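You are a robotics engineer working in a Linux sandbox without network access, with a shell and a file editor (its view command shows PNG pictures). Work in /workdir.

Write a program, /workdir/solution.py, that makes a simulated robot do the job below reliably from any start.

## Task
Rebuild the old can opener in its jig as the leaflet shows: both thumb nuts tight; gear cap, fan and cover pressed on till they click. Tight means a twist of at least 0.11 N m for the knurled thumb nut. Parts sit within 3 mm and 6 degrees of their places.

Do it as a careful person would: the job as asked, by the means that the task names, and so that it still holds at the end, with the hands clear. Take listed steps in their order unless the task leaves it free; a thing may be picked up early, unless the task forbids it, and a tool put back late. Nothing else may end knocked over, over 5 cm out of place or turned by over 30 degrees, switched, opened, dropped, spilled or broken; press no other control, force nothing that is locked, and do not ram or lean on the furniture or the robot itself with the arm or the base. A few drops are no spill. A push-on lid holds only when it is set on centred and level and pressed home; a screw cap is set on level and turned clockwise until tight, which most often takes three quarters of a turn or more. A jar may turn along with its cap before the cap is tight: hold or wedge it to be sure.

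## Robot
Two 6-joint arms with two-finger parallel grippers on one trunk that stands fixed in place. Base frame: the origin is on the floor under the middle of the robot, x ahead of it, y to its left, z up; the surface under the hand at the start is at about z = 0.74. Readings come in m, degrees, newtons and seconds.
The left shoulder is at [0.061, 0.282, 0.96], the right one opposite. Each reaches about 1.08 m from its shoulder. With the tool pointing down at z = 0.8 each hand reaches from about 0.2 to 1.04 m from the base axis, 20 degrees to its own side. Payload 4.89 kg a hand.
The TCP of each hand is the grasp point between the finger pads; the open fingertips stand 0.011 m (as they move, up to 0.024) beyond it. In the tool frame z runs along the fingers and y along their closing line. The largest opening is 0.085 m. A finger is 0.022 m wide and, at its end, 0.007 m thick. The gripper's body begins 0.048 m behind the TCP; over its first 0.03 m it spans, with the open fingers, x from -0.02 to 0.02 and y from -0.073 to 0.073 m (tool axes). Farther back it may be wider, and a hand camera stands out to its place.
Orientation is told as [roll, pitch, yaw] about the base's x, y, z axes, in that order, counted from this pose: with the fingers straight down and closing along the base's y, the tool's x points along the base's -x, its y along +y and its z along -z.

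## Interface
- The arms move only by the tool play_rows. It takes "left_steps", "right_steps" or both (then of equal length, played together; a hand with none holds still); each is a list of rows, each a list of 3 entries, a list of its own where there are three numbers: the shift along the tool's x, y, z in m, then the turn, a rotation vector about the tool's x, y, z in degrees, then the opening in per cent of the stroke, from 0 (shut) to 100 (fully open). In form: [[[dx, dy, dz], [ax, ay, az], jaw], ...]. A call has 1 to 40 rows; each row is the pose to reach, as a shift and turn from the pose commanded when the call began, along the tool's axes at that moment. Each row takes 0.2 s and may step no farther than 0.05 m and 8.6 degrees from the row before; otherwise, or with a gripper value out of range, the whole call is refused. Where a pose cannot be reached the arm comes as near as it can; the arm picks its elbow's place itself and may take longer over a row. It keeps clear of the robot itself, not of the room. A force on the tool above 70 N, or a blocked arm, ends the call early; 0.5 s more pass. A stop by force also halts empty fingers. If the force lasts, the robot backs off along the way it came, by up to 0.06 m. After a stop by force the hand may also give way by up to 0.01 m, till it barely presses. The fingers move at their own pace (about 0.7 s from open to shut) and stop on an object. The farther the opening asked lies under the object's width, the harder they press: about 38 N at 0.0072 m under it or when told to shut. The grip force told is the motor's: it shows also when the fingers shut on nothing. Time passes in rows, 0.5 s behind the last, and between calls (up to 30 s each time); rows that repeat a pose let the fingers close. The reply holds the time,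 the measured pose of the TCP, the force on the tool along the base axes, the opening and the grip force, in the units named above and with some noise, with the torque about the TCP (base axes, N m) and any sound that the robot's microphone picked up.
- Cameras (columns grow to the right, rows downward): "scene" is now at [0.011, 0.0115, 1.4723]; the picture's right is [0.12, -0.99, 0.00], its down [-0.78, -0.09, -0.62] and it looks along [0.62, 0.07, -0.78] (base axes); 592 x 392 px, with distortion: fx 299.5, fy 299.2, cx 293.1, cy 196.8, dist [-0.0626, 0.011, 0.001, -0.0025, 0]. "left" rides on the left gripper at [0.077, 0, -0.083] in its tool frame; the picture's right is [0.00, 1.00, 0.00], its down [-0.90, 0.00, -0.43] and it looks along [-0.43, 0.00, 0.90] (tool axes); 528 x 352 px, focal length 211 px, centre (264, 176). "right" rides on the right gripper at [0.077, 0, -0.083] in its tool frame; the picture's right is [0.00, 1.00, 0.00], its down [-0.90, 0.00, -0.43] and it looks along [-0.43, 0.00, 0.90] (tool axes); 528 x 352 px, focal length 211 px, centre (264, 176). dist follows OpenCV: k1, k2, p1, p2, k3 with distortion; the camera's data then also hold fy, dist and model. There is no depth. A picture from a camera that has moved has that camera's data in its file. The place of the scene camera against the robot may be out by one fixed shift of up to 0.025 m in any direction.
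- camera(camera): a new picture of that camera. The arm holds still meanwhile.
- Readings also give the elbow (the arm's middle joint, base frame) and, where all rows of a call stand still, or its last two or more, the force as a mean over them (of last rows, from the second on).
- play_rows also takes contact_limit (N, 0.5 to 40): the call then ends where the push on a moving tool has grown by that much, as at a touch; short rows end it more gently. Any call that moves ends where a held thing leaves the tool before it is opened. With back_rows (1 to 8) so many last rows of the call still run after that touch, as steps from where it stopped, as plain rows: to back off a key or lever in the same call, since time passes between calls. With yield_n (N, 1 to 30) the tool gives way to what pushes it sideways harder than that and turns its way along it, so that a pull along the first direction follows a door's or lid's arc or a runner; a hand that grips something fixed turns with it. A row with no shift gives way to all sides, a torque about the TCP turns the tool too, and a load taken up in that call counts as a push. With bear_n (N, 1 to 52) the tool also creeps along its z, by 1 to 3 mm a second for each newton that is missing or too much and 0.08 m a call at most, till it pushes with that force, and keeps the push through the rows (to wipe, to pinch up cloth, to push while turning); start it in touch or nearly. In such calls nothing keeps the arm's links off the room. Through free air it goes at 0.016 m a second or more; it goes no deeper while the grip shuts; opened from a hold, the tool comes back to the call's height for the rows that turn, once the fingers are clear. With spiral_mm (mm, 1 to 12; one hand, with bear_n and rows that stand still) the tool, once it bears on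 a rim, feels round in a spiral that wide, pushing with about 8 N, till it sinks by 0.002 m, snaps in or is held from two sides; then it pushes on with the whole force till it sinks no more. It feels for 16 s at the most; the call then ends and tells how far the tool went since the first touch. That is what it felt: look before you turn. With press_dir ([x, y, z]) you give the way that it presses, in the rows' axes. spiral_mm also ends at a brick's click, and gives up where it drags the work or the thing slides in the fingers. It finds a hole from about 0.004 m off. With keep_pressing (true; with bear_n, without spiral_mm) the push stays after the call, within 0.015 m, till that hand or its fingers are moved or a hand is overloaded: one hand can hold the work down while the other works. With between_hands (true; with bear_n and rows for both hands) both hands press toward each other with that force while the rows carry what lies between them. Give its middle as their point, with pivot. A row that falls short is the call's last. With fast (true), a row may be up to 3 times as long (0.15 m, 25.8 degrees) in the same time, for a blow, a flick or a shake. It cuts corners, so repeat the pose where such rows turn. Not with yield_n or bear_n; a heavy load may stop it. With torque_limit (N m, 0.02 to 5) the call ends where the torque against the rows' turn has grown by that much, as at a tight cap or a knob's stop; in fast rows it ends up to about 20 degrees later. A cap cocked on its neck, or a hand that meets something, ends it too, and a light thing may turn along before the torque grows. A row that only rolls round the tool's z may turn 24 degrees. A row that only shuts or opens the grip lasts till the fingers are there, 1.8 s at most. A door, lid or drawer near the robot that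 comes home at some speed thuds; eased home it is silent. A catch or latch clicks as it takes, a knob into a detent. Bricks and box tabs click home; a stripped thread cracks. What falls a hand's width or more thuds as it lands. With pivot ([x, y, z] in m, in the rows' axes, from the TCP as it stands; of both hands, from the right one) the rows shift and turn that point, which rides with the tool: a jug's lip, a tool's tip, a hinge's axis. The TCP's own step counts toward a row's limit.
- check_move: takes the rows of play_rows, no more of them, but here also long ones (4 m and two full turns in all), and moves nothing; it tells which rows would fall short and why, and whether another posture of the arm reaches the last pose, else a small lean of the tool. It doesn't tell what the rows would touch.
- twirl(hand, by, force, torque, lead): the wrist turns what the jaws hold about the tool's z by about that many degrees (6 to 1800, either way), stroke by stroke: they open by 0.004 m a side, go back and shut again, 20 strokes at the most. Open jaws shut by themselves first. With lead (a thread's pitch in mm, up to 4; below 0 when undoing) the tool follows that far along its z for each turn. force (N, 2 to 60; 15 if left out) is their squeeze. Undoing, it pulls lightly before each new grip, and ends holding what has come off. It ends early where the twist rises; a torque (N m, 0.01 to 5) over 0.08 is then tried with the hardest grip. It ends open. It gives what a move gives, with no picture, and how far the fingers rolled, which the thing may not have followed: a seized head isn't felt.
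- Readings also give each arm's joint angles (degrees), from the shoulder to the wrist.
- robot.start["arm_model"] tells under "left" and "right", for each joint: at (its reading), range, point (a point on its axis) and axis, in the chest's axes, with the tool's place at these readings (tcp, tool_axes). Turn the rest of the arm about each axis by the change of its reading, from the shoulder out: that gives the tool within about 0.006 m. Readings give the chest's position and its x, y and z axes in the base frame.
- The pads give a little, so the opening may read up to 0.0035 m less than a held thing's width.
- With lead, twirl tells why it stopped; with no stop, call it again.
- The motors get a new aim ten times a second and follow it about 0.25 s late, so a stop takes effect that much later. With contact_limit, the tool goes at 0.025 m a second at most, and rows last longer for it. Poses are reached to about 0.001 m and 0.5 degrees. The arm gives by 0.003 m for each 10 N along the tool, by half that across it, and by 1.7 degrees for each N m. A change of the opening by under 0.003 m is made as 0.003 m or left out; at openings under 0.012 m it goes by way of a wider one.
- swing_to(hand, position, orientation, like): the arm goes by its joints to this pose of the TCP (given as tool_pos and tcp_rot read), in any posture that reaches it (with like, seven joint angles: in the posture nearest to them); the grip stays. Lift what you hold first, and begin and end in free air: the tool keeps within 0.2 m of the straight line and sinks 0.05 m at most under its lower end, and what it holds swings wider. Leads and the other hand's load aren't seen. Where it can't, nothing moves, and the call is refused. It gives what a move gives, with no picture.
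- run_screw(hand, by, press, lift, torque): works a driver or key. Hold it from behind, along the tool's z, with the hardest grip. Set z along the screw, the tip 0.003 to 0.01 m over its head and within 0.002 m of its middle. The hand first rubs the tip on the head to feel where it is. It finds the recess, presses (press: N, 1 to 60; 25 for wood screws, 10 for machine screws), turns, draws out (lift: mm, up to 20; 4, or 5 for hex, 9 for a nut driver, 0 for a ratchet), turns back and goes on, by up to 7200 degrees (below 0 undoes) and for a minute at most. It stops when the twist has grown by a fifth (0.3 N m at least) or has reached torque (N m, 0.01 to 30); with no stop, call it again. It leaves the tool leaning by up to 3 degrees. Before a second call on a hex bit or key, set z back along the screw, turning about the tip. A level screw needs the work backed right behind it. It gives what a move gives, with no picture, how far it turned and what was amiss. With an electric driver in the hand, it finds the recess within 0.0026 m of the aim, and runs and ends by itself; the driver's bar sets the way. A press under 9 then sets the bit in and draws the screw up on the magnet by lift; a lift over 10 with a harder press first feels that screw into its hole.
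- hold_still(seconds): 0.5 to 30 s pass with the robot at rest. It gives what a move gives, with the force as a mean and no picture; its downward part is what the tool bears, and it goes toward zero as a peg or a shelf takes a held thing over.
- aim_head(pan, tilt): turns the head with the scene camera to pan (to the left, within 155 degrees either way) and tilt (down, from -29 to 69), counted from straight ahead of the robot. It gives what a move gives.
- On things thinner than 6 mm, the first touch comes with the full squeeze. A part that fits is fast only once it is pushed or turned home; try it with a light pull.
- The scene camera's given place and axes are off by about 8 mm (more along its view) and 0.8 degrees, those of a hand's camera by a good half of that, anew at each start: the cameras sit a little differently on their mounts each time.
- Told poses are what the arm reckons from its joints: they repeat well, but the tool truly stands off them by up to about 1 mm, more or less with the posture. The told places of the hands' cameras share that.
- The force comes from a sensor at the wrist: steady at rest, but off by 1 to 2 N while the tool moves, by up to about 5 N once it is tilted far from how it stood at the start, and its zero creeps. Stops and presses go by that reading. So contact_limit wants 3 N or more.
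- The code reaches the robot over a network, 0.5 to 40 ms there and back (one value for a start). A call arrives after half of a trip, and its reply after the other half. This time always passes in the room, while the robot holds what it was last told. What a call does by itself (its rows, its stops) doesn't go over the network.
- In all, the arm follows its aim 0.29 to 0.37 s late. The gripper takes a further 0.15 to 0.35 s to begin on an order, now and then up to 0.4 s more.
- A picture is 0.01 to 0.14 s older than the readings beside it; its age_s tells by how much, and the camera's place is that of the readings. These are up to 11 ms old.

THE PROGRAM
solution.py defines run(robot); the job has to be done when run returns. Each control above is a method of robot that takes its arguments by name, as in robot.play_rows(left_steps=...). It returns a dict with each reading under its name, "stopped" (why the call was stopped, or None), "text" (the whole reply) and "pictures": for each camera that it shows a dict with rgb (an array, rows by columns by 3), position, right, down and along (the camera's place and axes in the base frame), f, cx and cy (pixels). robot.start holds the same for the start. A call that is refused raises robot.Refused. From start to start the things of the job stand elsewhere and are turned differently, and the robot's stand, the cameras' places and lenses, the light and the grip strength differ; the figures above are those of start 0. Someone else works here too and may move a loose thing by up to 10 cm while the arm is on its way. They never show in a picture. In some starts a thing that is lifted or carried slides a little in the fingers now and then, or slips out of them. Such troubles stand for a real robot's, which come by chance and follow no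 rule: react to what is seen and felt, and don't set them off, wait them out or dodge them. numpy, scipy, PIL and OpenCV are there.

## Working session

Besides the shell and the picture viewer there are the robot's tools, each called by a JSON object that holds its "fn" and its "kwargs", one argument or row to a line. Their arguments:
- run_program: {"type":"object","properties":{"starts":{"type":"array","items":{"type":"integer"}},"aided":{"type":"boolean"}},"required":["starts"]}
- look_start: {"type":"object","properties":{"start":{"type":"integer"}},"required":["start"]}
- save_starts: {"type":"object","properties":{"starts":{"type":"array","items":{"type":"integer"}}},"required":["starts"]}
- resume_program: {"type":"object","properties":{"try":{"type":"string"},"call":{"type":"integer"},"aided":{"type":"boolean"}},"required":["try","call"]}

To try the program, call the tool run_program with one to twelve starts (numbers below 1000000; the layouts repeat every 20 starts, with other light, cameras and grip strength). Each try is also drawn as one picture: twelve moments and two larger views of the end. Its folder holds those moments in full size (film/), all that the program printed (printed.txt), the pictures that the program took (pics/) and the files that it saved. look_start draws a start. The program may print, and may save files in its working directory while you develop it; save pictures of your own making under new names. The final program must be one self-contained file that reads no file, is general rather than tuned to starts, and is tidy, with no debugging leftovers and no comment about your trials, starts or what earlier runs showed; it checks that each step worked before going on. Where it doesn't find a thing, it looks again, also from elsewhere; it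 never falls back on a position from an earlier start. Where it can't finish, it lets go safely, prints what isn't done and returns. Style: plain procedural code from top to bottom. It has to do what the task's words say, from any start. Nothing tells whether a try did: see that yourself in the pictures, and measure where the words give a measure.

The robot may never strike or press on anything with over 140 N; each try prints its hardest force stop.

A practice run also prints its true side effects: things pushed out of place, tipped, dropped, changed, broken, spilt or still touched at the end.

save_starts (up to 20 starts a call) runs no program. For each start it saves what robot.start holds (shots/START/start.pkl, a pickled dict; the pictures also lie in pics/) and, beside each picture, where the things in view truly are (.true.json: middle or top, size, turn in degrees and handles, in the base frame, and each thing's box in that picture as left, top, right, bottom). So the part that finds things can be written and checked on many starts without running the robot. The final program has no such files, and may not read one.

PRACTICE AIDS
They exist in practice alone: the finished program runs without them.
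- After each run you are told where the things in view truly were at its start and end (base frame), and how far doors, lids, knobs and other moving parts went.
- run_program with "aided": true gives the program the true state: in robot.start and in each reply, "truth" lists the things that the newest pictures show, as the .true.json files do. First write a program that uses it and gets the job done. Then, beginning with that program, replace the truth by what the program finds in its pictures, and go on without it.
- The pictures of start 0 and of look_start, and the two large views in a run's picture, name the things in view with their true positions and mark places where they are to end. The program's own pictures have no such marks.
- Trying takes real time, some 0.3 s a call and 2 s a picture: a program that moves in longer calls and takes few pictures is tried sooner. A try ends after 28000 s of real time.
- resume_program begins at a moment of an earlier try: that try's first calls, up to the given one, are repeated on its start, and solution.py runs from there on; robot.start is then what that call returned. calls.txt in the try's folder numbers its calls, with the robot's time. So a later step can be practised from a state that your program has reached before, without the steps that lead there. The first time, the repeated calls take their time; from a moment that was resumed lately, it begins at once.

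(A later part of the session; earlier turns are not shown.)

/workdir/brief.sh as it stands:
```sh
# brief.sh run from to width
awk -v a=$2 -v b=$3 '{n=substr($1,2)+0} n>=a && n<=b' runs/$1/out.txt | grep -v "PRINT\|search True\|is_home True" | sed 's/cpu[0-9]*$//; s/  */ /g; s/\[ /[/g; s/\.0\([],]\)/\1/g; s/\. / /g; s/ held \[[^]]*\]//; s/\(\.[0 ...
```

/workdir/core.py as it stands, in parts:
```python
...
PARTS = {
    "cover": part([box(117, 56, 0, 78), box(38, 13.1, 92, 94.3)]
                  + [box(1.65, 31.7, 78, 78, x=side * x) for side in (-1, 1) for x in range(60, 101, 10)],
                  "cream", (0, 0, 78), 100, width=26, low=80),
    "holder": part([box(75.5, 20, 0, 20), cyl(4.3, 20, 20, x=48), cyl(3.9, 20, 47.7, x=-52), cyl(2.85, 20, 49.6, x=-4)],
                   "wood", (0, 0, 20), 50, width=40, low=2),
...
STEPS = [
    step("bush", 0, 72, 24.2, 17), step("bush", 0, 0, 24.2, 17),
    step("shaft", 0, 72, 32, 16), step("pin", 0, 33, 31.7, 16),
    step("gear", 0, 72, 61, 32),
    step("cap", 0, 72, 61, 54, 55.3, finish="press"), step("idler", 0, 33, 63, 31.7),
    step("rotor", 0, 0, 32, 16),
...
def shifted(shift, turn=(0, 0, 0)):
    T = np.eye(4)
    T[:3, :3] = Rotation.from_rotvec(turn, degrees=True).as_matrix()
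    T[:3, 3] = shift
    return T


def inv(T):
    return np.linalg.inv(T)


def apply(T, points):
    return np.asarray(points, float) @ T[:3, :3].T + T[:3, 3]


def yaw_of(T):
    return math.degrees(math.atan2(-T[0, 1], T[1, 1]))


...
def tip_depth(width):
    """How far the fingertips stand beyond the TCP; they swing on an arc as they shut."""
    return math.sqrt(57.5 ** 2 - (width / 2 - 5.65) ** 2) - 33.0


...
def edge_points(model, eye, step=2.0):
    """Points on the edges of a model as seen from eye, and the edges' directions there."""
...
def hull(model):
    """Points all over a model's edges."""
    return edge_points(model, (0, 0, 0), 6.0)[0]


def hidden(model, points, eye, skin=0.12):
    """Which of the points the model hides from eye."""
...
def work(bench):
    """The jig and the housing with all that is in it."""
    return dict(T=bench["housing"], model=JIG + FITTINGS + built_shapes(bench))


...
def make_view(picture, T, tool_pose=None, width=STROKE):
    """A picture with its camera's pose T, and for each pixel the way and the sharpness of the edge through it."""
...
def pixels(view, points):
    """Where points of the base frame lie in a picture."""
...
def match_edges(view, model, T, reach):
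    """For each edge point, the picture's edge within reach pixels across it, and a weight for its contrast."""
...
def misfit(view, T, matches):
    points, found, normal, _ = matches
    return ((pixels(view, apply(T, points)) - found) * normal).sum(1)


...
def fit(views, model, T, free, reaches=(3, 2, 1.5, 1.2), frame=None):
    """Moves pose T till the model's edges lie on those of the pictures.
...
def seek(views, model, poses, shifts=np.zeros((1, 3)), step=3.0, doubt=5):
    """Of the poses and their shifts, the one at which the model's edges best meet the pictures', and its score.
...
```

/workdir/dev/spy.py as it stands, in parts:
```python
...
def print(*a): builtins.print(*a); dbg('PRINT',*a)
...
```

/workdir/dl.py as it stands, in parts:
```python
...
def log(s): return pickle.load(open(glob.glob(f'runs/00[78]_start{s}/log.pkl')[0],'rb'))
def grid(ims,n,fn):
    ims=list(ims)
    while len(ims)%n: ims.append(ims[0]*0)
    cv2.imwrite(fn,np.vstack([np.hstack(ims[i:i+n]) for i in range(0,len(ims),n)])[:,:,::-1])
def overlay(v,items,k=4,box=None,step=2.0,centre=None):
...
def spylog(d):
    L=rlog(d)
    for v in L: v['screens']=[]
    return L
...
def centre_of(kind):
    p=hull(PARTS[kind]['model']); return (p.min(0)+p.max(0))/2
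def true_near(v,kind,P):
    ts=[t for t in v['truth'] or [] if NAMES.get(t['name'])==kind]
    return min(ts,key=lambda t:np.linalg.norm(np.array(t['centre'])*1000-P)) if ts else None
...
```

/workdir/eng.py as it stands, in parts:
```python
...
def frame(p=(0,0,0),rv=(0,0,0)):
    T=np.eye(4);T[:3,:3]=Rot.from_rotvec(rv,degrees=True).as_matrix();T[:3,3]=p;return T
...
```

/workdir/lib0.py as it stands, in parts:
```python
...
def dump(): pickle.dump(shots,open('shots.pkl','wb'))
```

```bash
cd /workdir && python3 audit.py 025_start40 025_start43 025_start45; sh brief.sh 025_start46 85 400 260
```

```text
025_start40 18 bush(1.9,-0.5,t0,y0) shaft(0.7,0.1,t2,y0) gear(2.0,0.1,t0,y0) cap(2.0,0.1,t0,y0) idler(1.9,-0.7,t0,y0) rotor(1.9,0.0,t0,y0) spacer(1.9,0.0,t0,y0) nut(1.9,0.0,t0,y0) nut(1.9,0.0,t0,y0) fan(1.9,0.0,t0,y0) weight(1.7,0.0,t0,y0) cover(1.9,-0.1,t0,y0) | min {'m': 0.75, 'i': 0.57} p 0.59 spiral cover*3 | clicks 3 
025_start43 18  | min {'m': 0.76, 'i': 0.61} p 0.58 spiral | clicks 3 
025_start45 18 bush(1.3,-0.5,t0,y0) spacer(1.4,0.0,t0,y0) | min {'m': 0.68, 'i': 0.59} p 0.64 spiral switch*1 | clicks 3 
#88 t166 pick shaft left at [65.7 286.1 4 ] yaw -0 lean 0 w 8.0 p0.6 p0.6 
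#93 t178 insert foot [0.1 72.0 16.3 ] w 8.0 H [710.1 100.8] 0.2 m0.7 s16.3[-0.7 -1.2 1.2] 
#97 t184 === step 3 pin
#103 t194 pick pin left at [73.3 238.9 4 ] yaw -0 lean -0 w 6.0 p0.6 p0.6 
#127 t275 STOP play stopped in row 3 (left hand): it sank and bears again, or is held from two sides; the commanded pose is now the measured one
#127 t275 insert foot [-1.2 33.1 12.8 ] w 6.0 H [708.7 101.6] 0.3 m0.7 s30.1[-0.1 -1 1.1] s30.1[0.2 -0.6 1.6] SPIRAL s27.6[0.2 -0.4 0.4] s27.6[0.3 -0.3 0.9] m0.7 s42.5[0.3 -1.2 1.4] s42.5[0.8 -1 0.9] SPIRAL s39.2[1.2 -0.3 1.7] s39.2[0.1 -0.7 1.3] m0.7 s27.6[0.
#131 t282 is_home False m0.7 i0.3 
#137 t294 inspect pin spot [-0 33 41.] -> [-20 53 20.] tilt 90 TRUE [([-20, 52, 19], 90)] 
#143 t307 pick pin left at [0.2 56.8 20 ] yaw 12 lean -35 w 6.0 p0.7 p0.6 
#151 t329 put_down [-216.3 183.0 3.8 ] up 1.0 s3.8[-1.8 0 0.2] s3.8[-1.8 -0.3 0.4] 
#158 t346 inspect pin spot [-216 183 29.] -> [-216 182 23.] tilt 0 TRUE [([-216, 181, 23], 180)] 
#164 t358 pick pin left at [-214.5 182 -0 ] yaw -3 lean 0 w 6.0 p0.7 p0.7 
#186 t427 STOP play stopped in row 3 (left hand): it sank and bears again, or is held from two sides; the commanded pose is now the measured one
#189 t432 insert TROUBLE the pin does not go in m0.7 s46.1[0.7 -0.9 0 ] s46.1[0.6 -0.7 0.6] SPIRAL s43.2[0.7 0 1.4] s43.2[0.2 0 1.1] m0.7 s43.1[0.4 0.2 0.6] s43.1[0.4 0.4 0.5] SPIRAL s40.4[0.9 -0.6 1.1] s40.5[-0.3 -0.7 0.3] m0.7 s40.0[-0.1 -0.7 0.7] s40.0[-0.2
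#196 t451 put_down [-198.9 199.8 7.4 ] up 1.0 s7.5[-0.4 -0.4 0.7] s7.4[-0.8 -0.2 1.2] 
#203 t466 inspect pin spot [-199 200 32.] -> None TRUE [([-177, 201, 3], 90)] 
#227 t500 inspect pin spot [-165 201 5.] -> None TRUE [([-177, 201, 3], 90)] 
#233 t515 inspect pin spot [-186 201 5.] -> None TRUE [([-177, 201, 3], 90)] 
#239 t530 inspect pin spot [333 462 58.] -> None TRUE [] 
#245 t544 inspect pin spot [300 423 78.] -> None TRUE [] 
#271 t584 inspect pin spot [84 42 32.] -> None TRUE [] 
#278 t607 inspect pin spot [84 -351 22.] -> None TRUE [] 
#285 t632 inspect pin spot [78 18 78.] -> None TRUE [([-177, 201, 3], 90)] 
#292 t654 inspect pin spot [-78 -216 32.] -> None TRUE [([-177, 201, 3], 90)] 
#317 t694 inspect pin spot [138 102 13.] -> None TRUE [] 
#324 t712 inspect pin spot [-117 -132 78.] -> None TRUE [] 
#330 t726 inspect pin spot [-111 -165 44.] -> None TRUE [] 
#336 t744 inspect pin spot [-105 -192 13.] -> None TRUE [] 
#361 t783 inspect pin spot [84 51 32.] -> None TRUE [] 
#368 t808 inspect pin spot [-12 -540 78.] -> None TRUE [] 
#374 t829 inspect pin spot [237 -87 58.] -> None TRUE [([-177, 201, 3], 90)] 
#381 t854 inspect pin spot [138 99 13.] -> None TRUE [([-177, 201, 3], 90)] 
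#381 t854 search False 
```

```bash
cd /workdir && grep "^#127\|^#189" runs/025_start46/out.txt | sed 's/  */ /g' | cut -c1-600; cat > t24.py <<'E'
from dl import *
L=spylog(sys.argv[1]); a,b=int(sys.argv[2]),int(sys.argv[3]); kind=sys.argv[4]; ims=[]
for v in L:
    if not a<=v['n']<=b: continue
    t=true_near(v,kind,v['tool'][:3,3]); ld=v['load']
    c=np.array(t['centre'])*1000 if t else None
    print(v['n'],v['tag'],'true in tool',None if c is None else apply(inv(v['tool']),c),t and t['tilt'],'believed',ld and apply(ld['held'],centre_of(kind)),'tool in H',apply(inv(v['H']),v['tool'][:3,3]),'yaw %.0f'%yaw_of(v['tool']))
    items=[(ld['model'],v['tool']@ld['held'])] if ld else []
    ims.append(overlay(v,items,4,(400,400),centre=apply(v['tool'],[0,0,35])))
grid(ims,4,'v/a.png')
E
python3 t24.py 025_start46 98 190 pin
```

```text
#127 t275 STOP play stopped in row 3 (left hand): it sank and bears again, or is held from two sides; the commanded pose is now the measured one
#127 t275 insert foot [-1.22 33.11 12.8 ] w 6.0 H [708.77 101.66] 0.3 m0.77 s30.1[-0.1 -1. 1.1] s30.1[ 0.2 -0.6 1.6] SPIRAL s27.6[ 0.2 -0.4 0.4] s27.6[ 0.3 -0.3 0.9] m0.77 s42.5[ 0.3 -1.2 1.4] s42.5[ 0.8 -1. 0.9] SPIRAL s39.2[ 1.2 -0.3 1.7] s39.2[ 0.1 -0.7 1.3] m0.77 s27.6[ 0.6 -0.3 -0.1] s24.6[-0.6 -1.1 0.1] SPIRAL cpu1
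#189 t432 insert TROUBLE the pin does not go in m0.76 s46.1[ 0.7 -0.9 0. ] s46.1[ 0.6 -0.7 0.6] SPIRAL s43.2[0.7 0. 1.4] s43.2[0.2 0. 1.1] m0.75 s43.1[0.4 0.2 0.6] s43.1[0.4 0.4 0.5] SPIRAL s40.4[ 0.9 -0.6 1.1] s40.5[-0.3 -0.7 0.3] m0.75 s40.0[-0.1 -0.7 0.7] s40.0[-0.2 -0.6 1. ] SPIRAL s23.3[-0.6 -1.2 1. ] s23.3[-0.3 -1.2 0.7]
#189 t432 PRINT Trying again, as the pin does not go in.
99 pick true in tool [ -0.3   -1.21 122.7 ] 0 believed None tool in H [ 73.27 238.96 149.7 ] yaw -0
101 pick true in tool [-1.3 -0.  64.8] 0 believed None tool in H [ 72.27 237.86  91.8 ] yaw -1
105 insert true in tool [ 0.23 -0.6  39.2 ] 1 believed [ 0.72  0.   25.2 ] tool in H [  0.26  32.77 105.2 ] yaw -0
114 insert true in tool [ 1.73 -0.55 36.49] 4 believed [ 0.72  0.   25.2 ] tool in H [  4.76  33.77 104.5 ] yaw 0
122 insert true in tool [ 4.06 -0.79 32.99] 14 believed [ 0.72  0.   25.2 ] tool in H [  1.83  33.02 105.  ] yaw 0
131 is_home true in tool [ 38.71  19.78 130.87] 90 believed None tool in H [ 20.09  34.05 149.8 ] yaw 2
133 inspect true in tool [ 36.01 -10.56 116.28] 90 believed None tool in H [  4.54  24.12 135.4 ] yaw -65
135 inspect true in tool [ 29.23  19.35 117.65] 90 believed None tool in H [  9.78  32.89 136.6 ] yaw -0
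137 inspect true in tool [ -0.1   26.06 117.75] 90 believed None tool in H [  4.32  41.42 136.7 ] yaw 65
139 pick true in tool [ 61.47  -1.24 117.89] 90 believed None tool in H [-36.84  49.82 150.8 ] yaw 11
141 pick true in tool [12.21  0.48 50.08] 90 believed None tool in H [-37.94  48.62  67.  ] yaw 11
154 inspect true in tool [  8.79  -0.23 126.5 ] 180 believed None tool in H [-211.66  173.64  149.5 ] yaw -65
156 inspect true in tool [  8.8   -1.42 112.92] 180 believed None tool in H [-206.91  183.12  135.9 ] yaw -0
158 inspect true in tool [ 11.77  -0.96 113.18] 180 believed None tool in H [-211.87  192.24  136.2 ] yaw 65
160 pick true in tool [ -0.91  -0.92 126.9 ] 180 believed None tool in H [-217.21  182.37  149.9 ] yaw -3
162 pick true in tool [ 1.86 -0.72 64.5 ] 180 believed None tool in H [-214.02  181.95   87.5 ] yaw -4
166 insert true in tool [ 1.93  0.1  40.5 ] 179 believed [-0.21  0.   25.8 ] tool in H [ -0.62  33.04 104.5 ] yaw 0
174 insert true in tool [ 2.6  -0.63 37.  ] 175 believed [-0.21 -0.   25.8 ] tool in H [ -0.26  31.63 105.  ] yaw 0
182 insert true in tool [ 3.55 -0.56 33.81] 172 believed [-0.21 -0.   25.8 ] tool in H [  0.69  31.67 104.8 ] yaw 1
```

View /workdir/v/a.png

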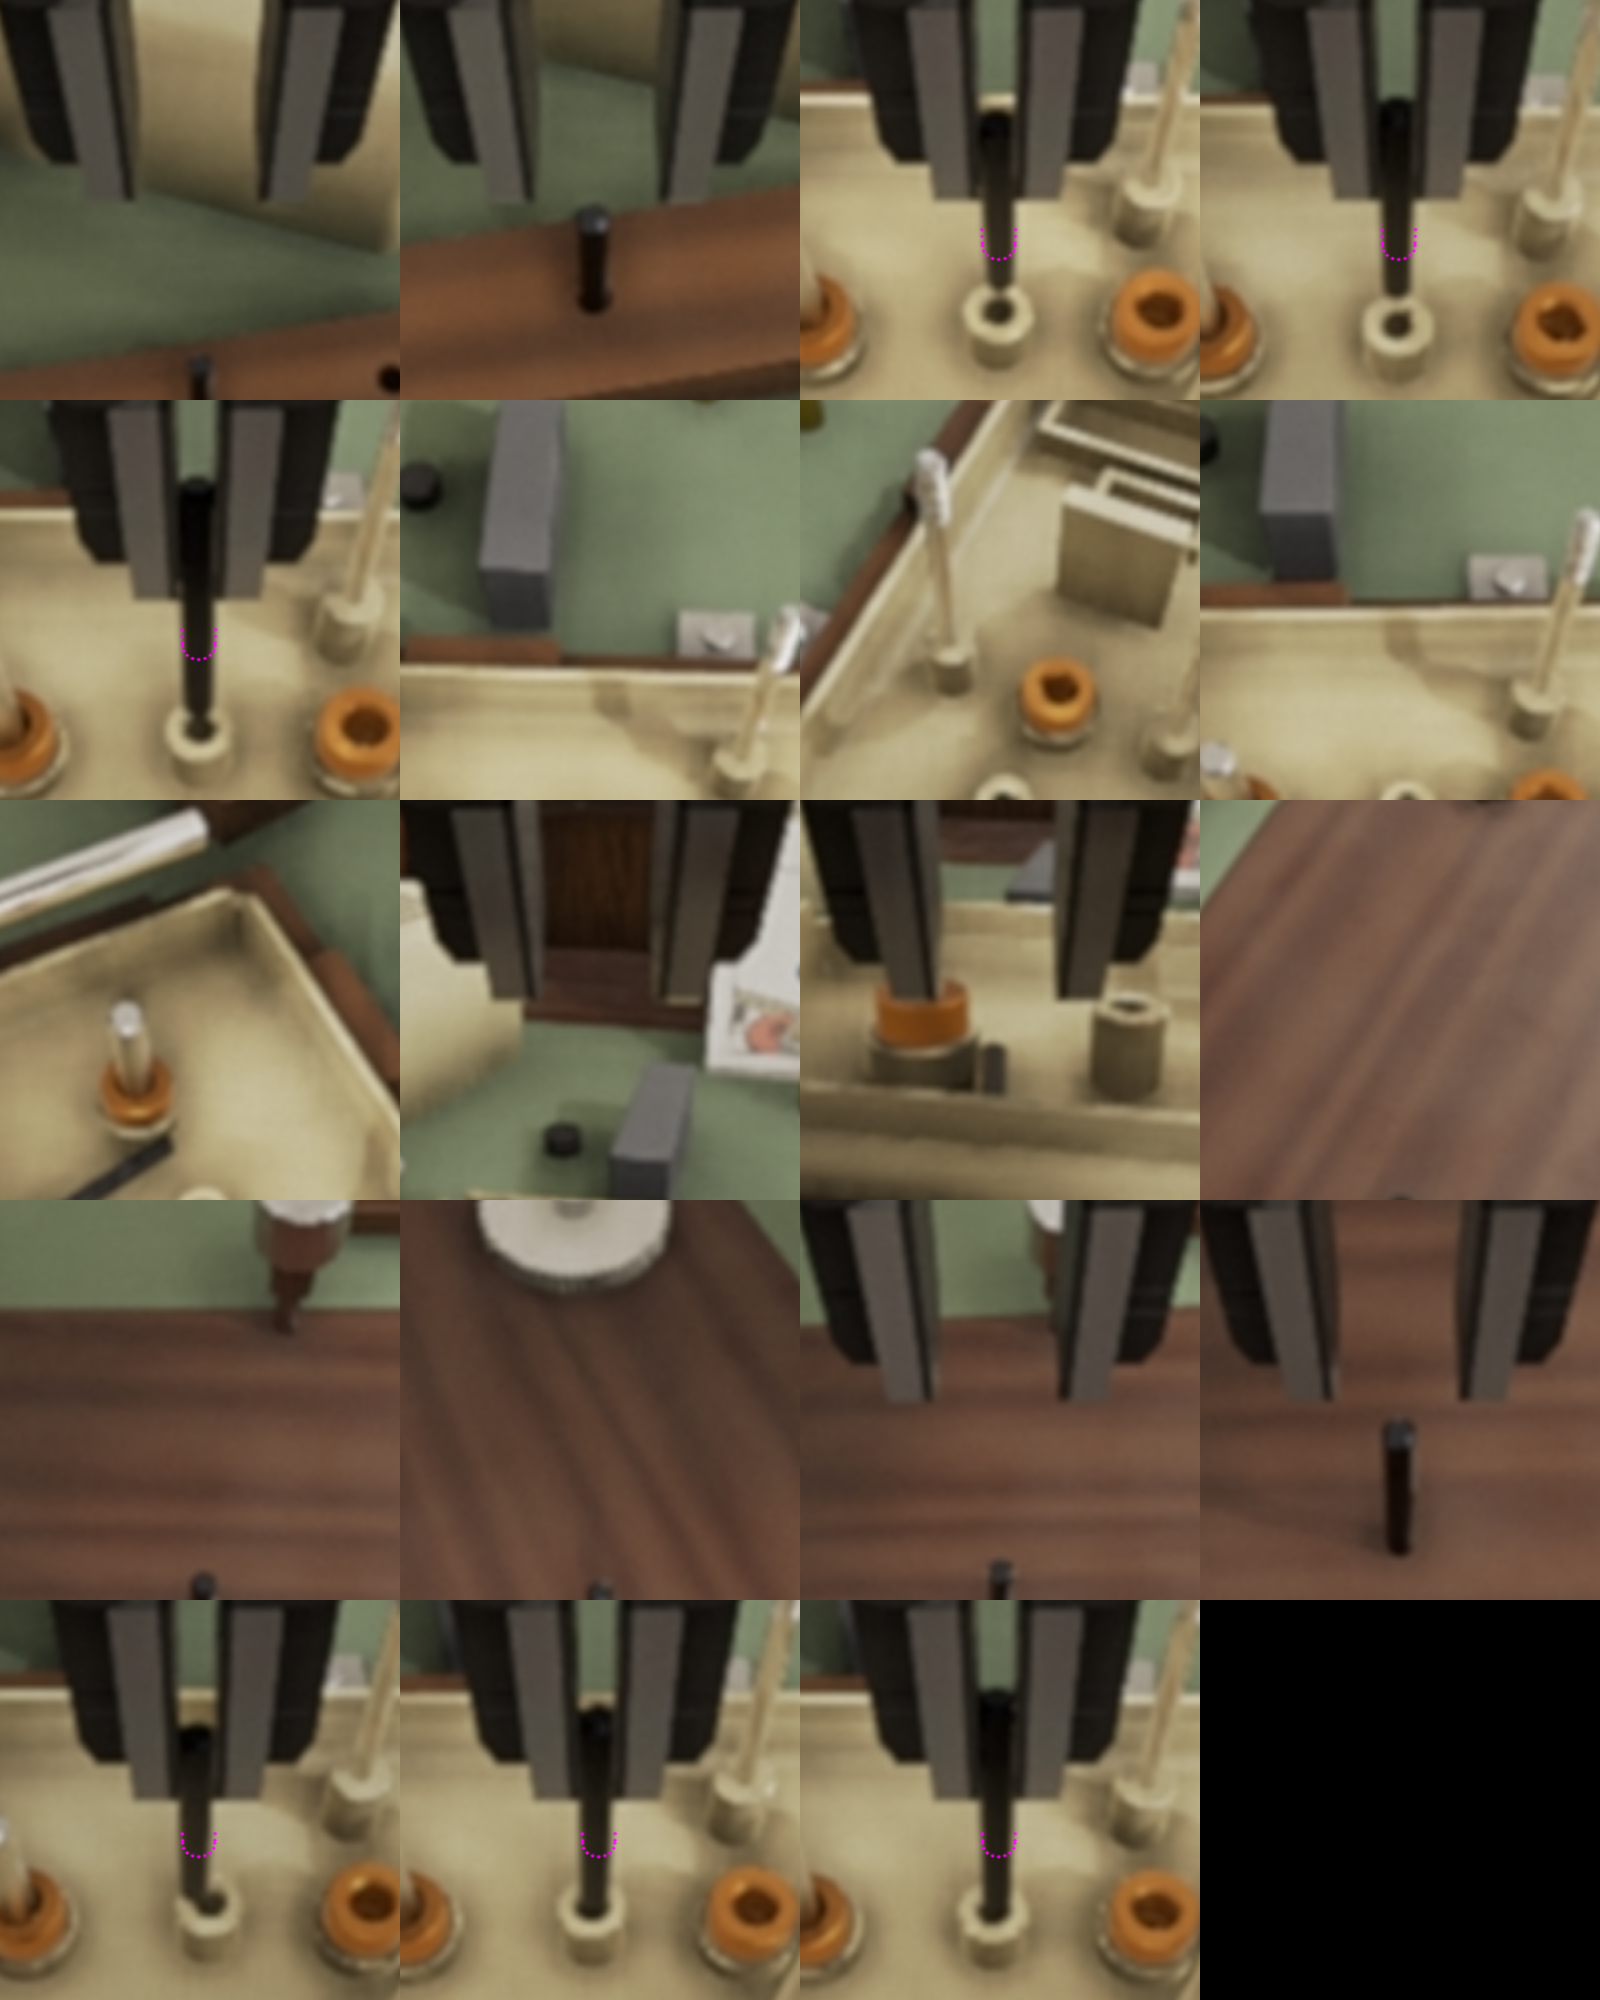

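```bash
cd /workdir && cat > t25.py <<'E'
from dl import *
# collect the check_hold cases of all aided logs
C=[]
for d in sorted(glob.glob('runs/019_*')+glob.glob('runs/02*')):
    if not os.path.exists(d+'/log.pkl'): continue
    L=pickle.load(open(d+'/log.pkl','rb'))
    for v in L:
        ld=v.get('load')
        if v['tag']!='insert' or not ld: continue
        t=true_near(v,ld['kind'],v['tool'][:3,3])
        if not t: continue
        e=apply(inv(v['tool']),np.array(t['centre'])*1000)-apply(ld['held'],centre_of(ld['kind']))
        if np.linalg.norm(e)>40: continue
        C.append(dict({k:x for k,x in v.items() if k not in('truth','rest')},run=d[5:],err=e,tilt=t['tilt']))
pickle.dump(C,open('holds.pkl','wb'))
print(len(C))
for c in C:
    if abs(c['err'][2])>1.8 or abs(c['err'][0])>2 or 2<c['tilt']<178: print(c['run'],c['n'],c['load']['kind'],c['err'],c['tilt'])
E
python3 t25.py
```

```text
391
020_start7 1242 cover [ 9.6  -0.42 -0.48] 0
022_start4 104 pin [ 0.35 -0.64 10.3 ] 1
024_start12 260 spacer [-0.37 -0.85  4.4 ] 1
024_start14 370 weight [ 2.16 -0.83  0.1 ] 0
025_start40 392 cover [0.14 0.8  1.85] 0
025_start40 400 cover [1.31 0.7  6.46] 0
025_start40 408 cover [0.12 0.01 6.4 ] 0
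025_start45 135 cap [ 1.39 -0.56  0.45] 3
025_start46 105 pin [-0.49 -0.6  14.  ] 1
025_start46 114 pin [ 1.01 -0.55 11.29] 4
025_start46 122 pin [ 3.34 -0.79  7.79] 14
025_start46 166 pin [ 2.14  0.1  14.7 ] 179
025_start46 174 pin [ 2.81 -0.63 11.2 ] 175
025_start46 182 pin [ 3.76 -0.56  8.01] 172
```

```bash
cd /workdir && sed -n '/step 17/,$p' runs/025_start40/out.txt | sed 's/  */ /g' | cut -c1-700; python3 t24.py 025_start40 384 420 cover | cut -c1-200
```

```text
#382 t849 === step 17 cover
#390 t864 pick cover left at [157.23 351.57 -0. ] yaw -75 lean 0 w 25.5 held [ -0.24 0. 104.6 ] m0.79 p0.94 p0.93 cpu1
#412 t961 insert foot [ 0.47 2.4 32.13] w 25.9 H [609.58 -0.86] -0.0 s38.1[ 1.1 0.5 -1.7] s38.1[ 1.3 0.4 -1.5] SPIRAL s38.3[-0.1 3.2 0.9] s38.5[ 0.4 2.8 -1.4] s38.1[ 2.1 1.5 -3.1] s38.2[ 1.6 1.9 -2.8] SPIRAL s37.9[ 2.2 -0.2 -2.6] s37.7[ 1.6 0.1 -2. ] s33.5[ 1.9 0.8 -2.1] s33.5[ 1.4 0.9 -2. ] SPIRAL cpu0
#416 t968 HEARD snap
#416 t968 press True foot [ 1.25 1.8 30.94] F [-3.1 -2.3 30.2] cpu0
#417 t971 HEARD pop
#420 t974 is_home True i0.94 cpu0
#420 t974 PRINT The cover has clicked home.
#421 t978 PRINT The can opener is rebuilt.
384 pick true in tool [-127.5   351.44  103.38] 0 believed None tool in H [ 29.78  -0.58 150.1 ] yaw 0
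386 pick true in tool [ -0.14  -1.74 101.1 ] 0 believed None tool in H [158.25 352.19 148.1 ] yaw -75
388 pick true in tool [ 0.99 -0.9  88.2 ] 0 believed None tool in H [157.65 351.69 135.2 ] yaw -75
392 insert true in tool [-0.1  0.8 59.3] 0 believed [-0.24  0.   57.45] tool in H [ -0.88  -0.24 225.3 ] yaw 90
400 insert true in tool [ 1.16  0.98 63.99] 0 believed [-0.15  0.28 57.54] tool in H [  2.42  -0.34 226.  ] yaw 88
408 insert true in tool [ 0.03  0.74 64.  ] 0 believed [-0.08  0.73 57.6 ] tool in H [ -0.08   3.36 227.  ] yaw 92
420 is_home true in tool [17.73 -0.92 71.52] 0 believed None tool in H [ -0.89  20.06 148.4 ] yaw 92
```

View /workdir/v/a.png

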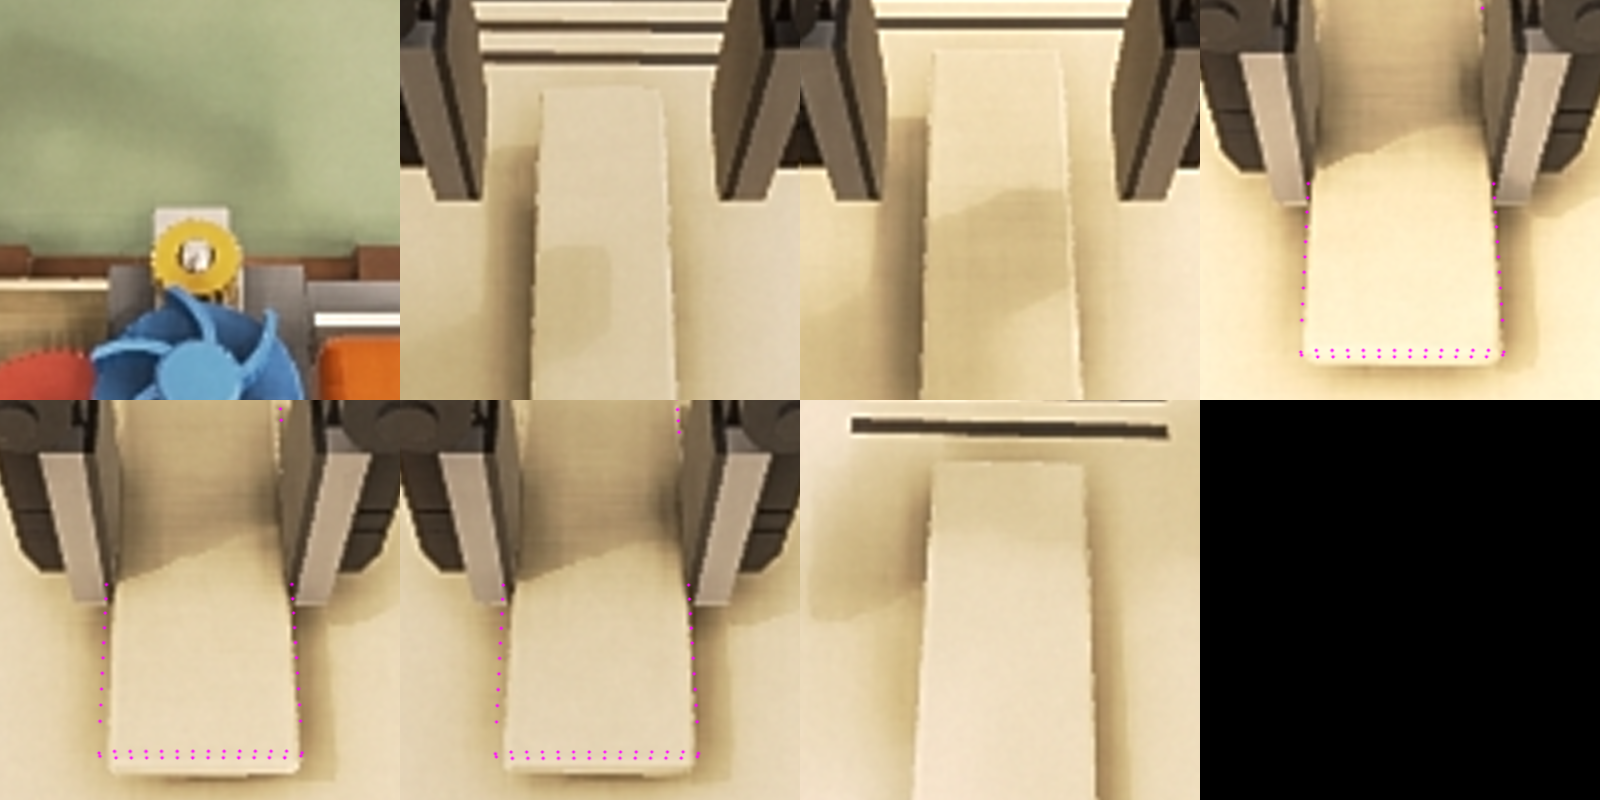

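```bash
cd /workdir && cat runs/*/out.txt | grep HEARD | awk '{$1="";$2="";print}' | sort | uniq -c; grep -B4 -A3 "HEARD.*pop" runs/*/out.txt | cut -c1-220 | head -60; tail -12 runs/025_start40/calls.txt | cut -c1-330
```

```text
      1   HEARD pop
     49   HEARD snap
      7   HEARD thud
runs/025_start40/out.txt-#390 t864 pick cover left at [157.23 351.57  -0.  ] yaw -75 lean 0 w 25.5 held [ -0.24   0.   104.6 ] m0.79 p0.94 p0.93 cpu1
runs/025_start40/out.txt-#412 t961 insert foot [ 0.47  2.4  32.13] w 25.9 H [609.58  -0.86] -0.0 s38.1[ 1.1  0.5 -1.7] s38.1[ 1.3  0.4 -1.5] SPIRAL s38.3[-0.1  3.2  0.9] s38.5[ 0.4  2.8 -1.4] s38.1[ 2.1  1.5 -3.1] s38.2[
runs/025_start40/out.txt-#416 t968 HEARD snap
runs/025_start40/out.txt-#416 t968 press True foot [ 1.25  1.8  30.94] F [-3.1 -2.3 30.2]  cpu0
runs/025_start40/out.txt:#417 t971 HEARD pop
runs/025_start40/out.txt-#420 t974 is_home True i0.94 cpu0
runs/025_start40/out.txt-#420 t974 PRINT The cover has clicked home.
runs/025_start40/out.txt-#421 t978 PRINT The can opener is rebuilt.
410 942.5 s play_rows
411 943.6 s play_rows
412 960.9 s play_rows
413 962.8 s play_rows
414 964.6 s play_rows
415 966.5 s play_rows
416 968.4 s play_rows
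417 970.6 s play_rows
418 972.3 s play_rows
419 974.2 s play_rows
420 974.2 s camera
421 978.5 s play_rows
```

View /workdir/runs/025_start40/film.png

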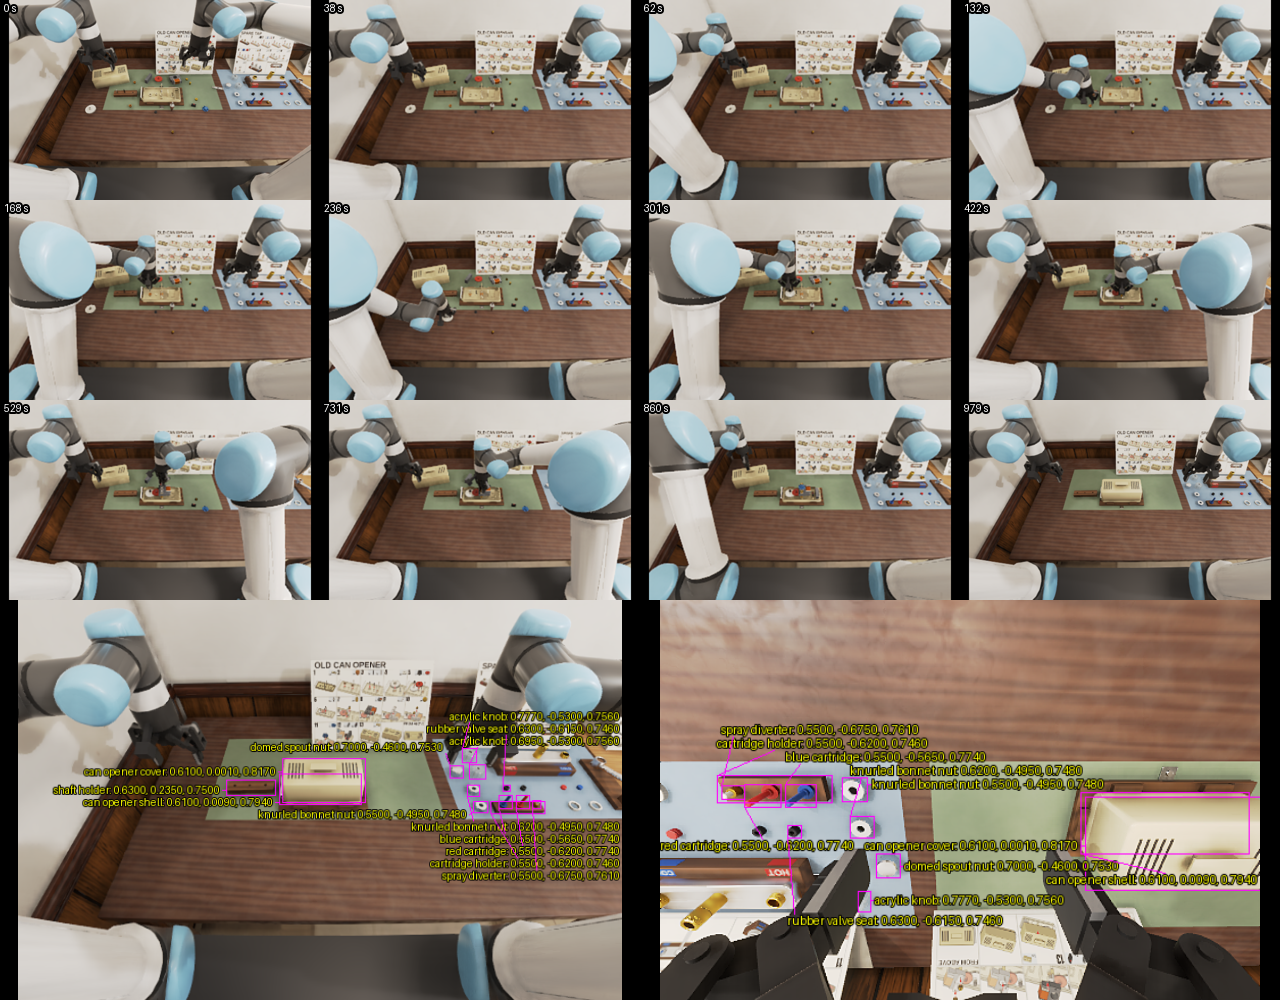

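```bash
cd /workdir && cat > t26.py <<'E'
from dl import *
C=pickle.load(open('holds.pkl','rb'))
def full(c):
    v={**c,**{k:x for k,x in make_view(dict(rgb=c['rgb'],f=1,cx=0,cy=0),c['T']).items() if k in('image','edges')}}
    v['screens']=[work(dict(housing=c['H'],done=c.get('done') or STEPS[:c['step']]))]; return v
def telling(view,model,T,way):
    m=match_edges(view,model,T,1.5); c=np.sqrt(m[3])*np.exp(-misfit(view,T,m)**2)
    w=abs(misfit(view,shifted(way)@T,m)-misfit(view,T,m))
    return c,w
def trial(c,back=0):
    view=full(c); load=c['load']; frame=view['tool']; swung=False
    model,T,square=load['model'],frame@shifted([0,0,-back])@load['held'],not PARTS[load['kind']]['round']
    pads=frame@shifted([0,0,tip_depth(load['width'])-5])
    gripped=tip_depth(load["width"])-apply(load["held"],hull(model))[:,2].min()+back
    slid=seek([view],model,[T],np.arange(0,np.clip(gripped,6,20),0.5)[:,None]*frame[:3,2],2.0)[0]
    slid=fit([view],model,slid,(0,square,1,0,swung,square),(2,1.2),pads)
    steady=fit([view],model,T,(0.1*square,square,0.1,0,0,square),(2,1.2),pads)
    (c1,w1),(c0,w0)=[telling(view,model,X,frame[:3,2]) for X in(slid,steady)]
    s=(inv(frame)@slid)[2,3]-load['held'][2,3]
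    return s,c1.mean()-c0.mean(),(c1-.3).sum()-(c0-.3).sum(),(c1*w1).sum()/w1.sum(),(c0*w0).sum()/w0.sum(),w0.sum()
if __name__=='__main__':
    R=[]
    for c in C:
        r=trial(c); R.append(r)
        if abs(r[0]-c['err'][2])>2 or abs(c['err'][2])>2: print(c['run'],c['n'],c['load']['kind'],'true %.1f'%c['err'][2],np.array(r))
    R=np.array(R); K=np.array([c['load']['kind'] for c in C]); ok=np.array([abs(c['err'][2])<2 for c in C])
    for k in sorted(set(K)):
        m=(K==k)&ok; e=R[m,0]-np.array([c['err'][2] for c in C])[m]
        print(k,m.sum(),'steady telling min/med %.2f %.2f'%(R[m,4].min(),np.median(R[m,4])),'slide est med %.1f sd %.1f'%(np.median(R[m,0]),R[m,0].std()),'w %.1f'%np.median(R[m,5]))
E
time python3 t26.py
```

```text
019_start13 337 nut true -1.7 [ 6.06  0.21  9.    0.41  0.13 34.12]
020_start7 1242 cover true -0.5 [  1.83  -0.11 -49.25   0.47   0.55 250.38]
022_start4 104 pin true 10.3 [8.13 0.19 7.55 0.95 0.43 3.59]
024_start12 260 spacer true 4.4 [ 1.71  0.28  8.08  0.6   0.27 21.39]
025_start40 400 cover true 6.5 [  6.48   0.12  58.17   0.56   0.31 178.69]
025_start40 408 cover true 6.4 [  5.42   0.3  139.65   0.69   0.33 178.54]
025_start46 105 pin true 14.0 [10.39  0.08  7.68  0.59  0.36  3.96]
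025_start46 114 pin true 11.3 [13.8   0.06  6.41  0.3   0.34  3.96]
025_start46 122 pin true 7.8 [19.46  0.09 12.88  0.26  0.3   3.96]
025_start46 166 pin true 14.7 [14.19 -0.   -0.18  0.11  0.15  3.96]
025_start46 174 pin true 11.2 [10.82  0.03  2.45  0.41  0.27  3.96]
025_start46 182 pin true 8.0 [13.55 -0.01  4.65  0.2   0.32  3.96]
bridge 21 steady telling min/med 0.50 0.83 slide est med -0.6 sd 0.3 w 145.6
bush 48 steady telling min/med 0.41 0.61 slide est med 0.2 sd 0.3 w 29.8
cap 38 steady telling min/med 0.34 0.51 slide est med 0.5 sd 0.4 w 21.5
cover 15 steady telling min/med 0.41 0.54 slide est med -0.7 sd 1.1 w 236.5
fan 13 steady telling min/med 0.46 0.55 slide est med -0.6 sd 0.3 w 70.9
gear 22 steady telling min/med 0.33 0.52 slide est med -0.5 sd 0.3 w 58.4
idler 21 steady telling min/med 0.36 0.50 slide est med -0.1 sd 0.4 w 56.5
nut 42 steady telling min/med 0.13 0.61 slide est med -0.2 sd 1.0 w 33.5
pin 21 steady telling min/med 0.03 0.24 slide est med -0.5 sd 0.2 w 3.6
rotor 20 steady telling min/med 0.39 0.55 slide est med 0.1 sd 0.3 w 27.3
shaft 23 steady telling min/med 0.22 0.49 slide est med -0.3 sd 0.3 w 7.6
spacer 38 steady telling min/med 0.45 0.55 slide est med -0.1 sd 0.3 w 23.8
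stator 21 steady telling min/med 0.52 0.58 slide est med -0.2 sd 0.3 w 269.3
switch 19 steady telling min/med 0.25 0.47 slide est med 0.1 sd 0.5 w 41.7
weight 19 steady telling min/med 0.25 0.39 slide est med 0.7 sd 0.5 w 103.3
real	0m10.808s
user	0m9.447s
sys	0m1.331s
```

```bash
cd /workdir && cat > t27.py <<'E'
from t26 import *
ims=[]
def show(c,T):
    v=full(c); k=5; im=cv2.resize(v['rgb'],None,fx=k,fy=k,interpolation=cv2.INTER_CUBIC); m=c['load']['model']
    im=(255*(im/255.)**0.7).astype(np.uint8)
    eye=apply(inv(T),v['T'][:3,3]); p,_=edge_points(m,eye,4); p=p[~hidden(m,p,eye)]
    for a in pixels(v,apply(T,p)): cv2.circle(im,tuple(((a+.5)*k*16-8).astype(int)),14,(255,0,255),-1,cv2.LINE_AA,4)
    cc=pixels(v,apply(v['tool'],[0,0,22]))*k
    return np.ascontiguousarray(cv2.getRectSubPix(im,(160,480),tuple(map(float,cc)))[::-1,::-1])
sel=[c for c in C if c['load']['kind']=='pin' and abs(c['err'][2])>2]+[c for c in C if c['load']['kind']=='pin'][:21:7]+[c for c in C if c['load']['kind']=='shaft'][:20:4]+[c for c in C if c['load']['kind']=='spacer' and c['err'][2]>2]+[c for c in C if c['load']['kind']=='spacer'][:36:9]
for c in sel: ims.append(show(c,c['tool']@shifted([0,0,c['err'][2]])@c['load']['held']))
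grid(ims,10,'v/a.png')
E
python3 t27.py
```

```text
(no output)
```

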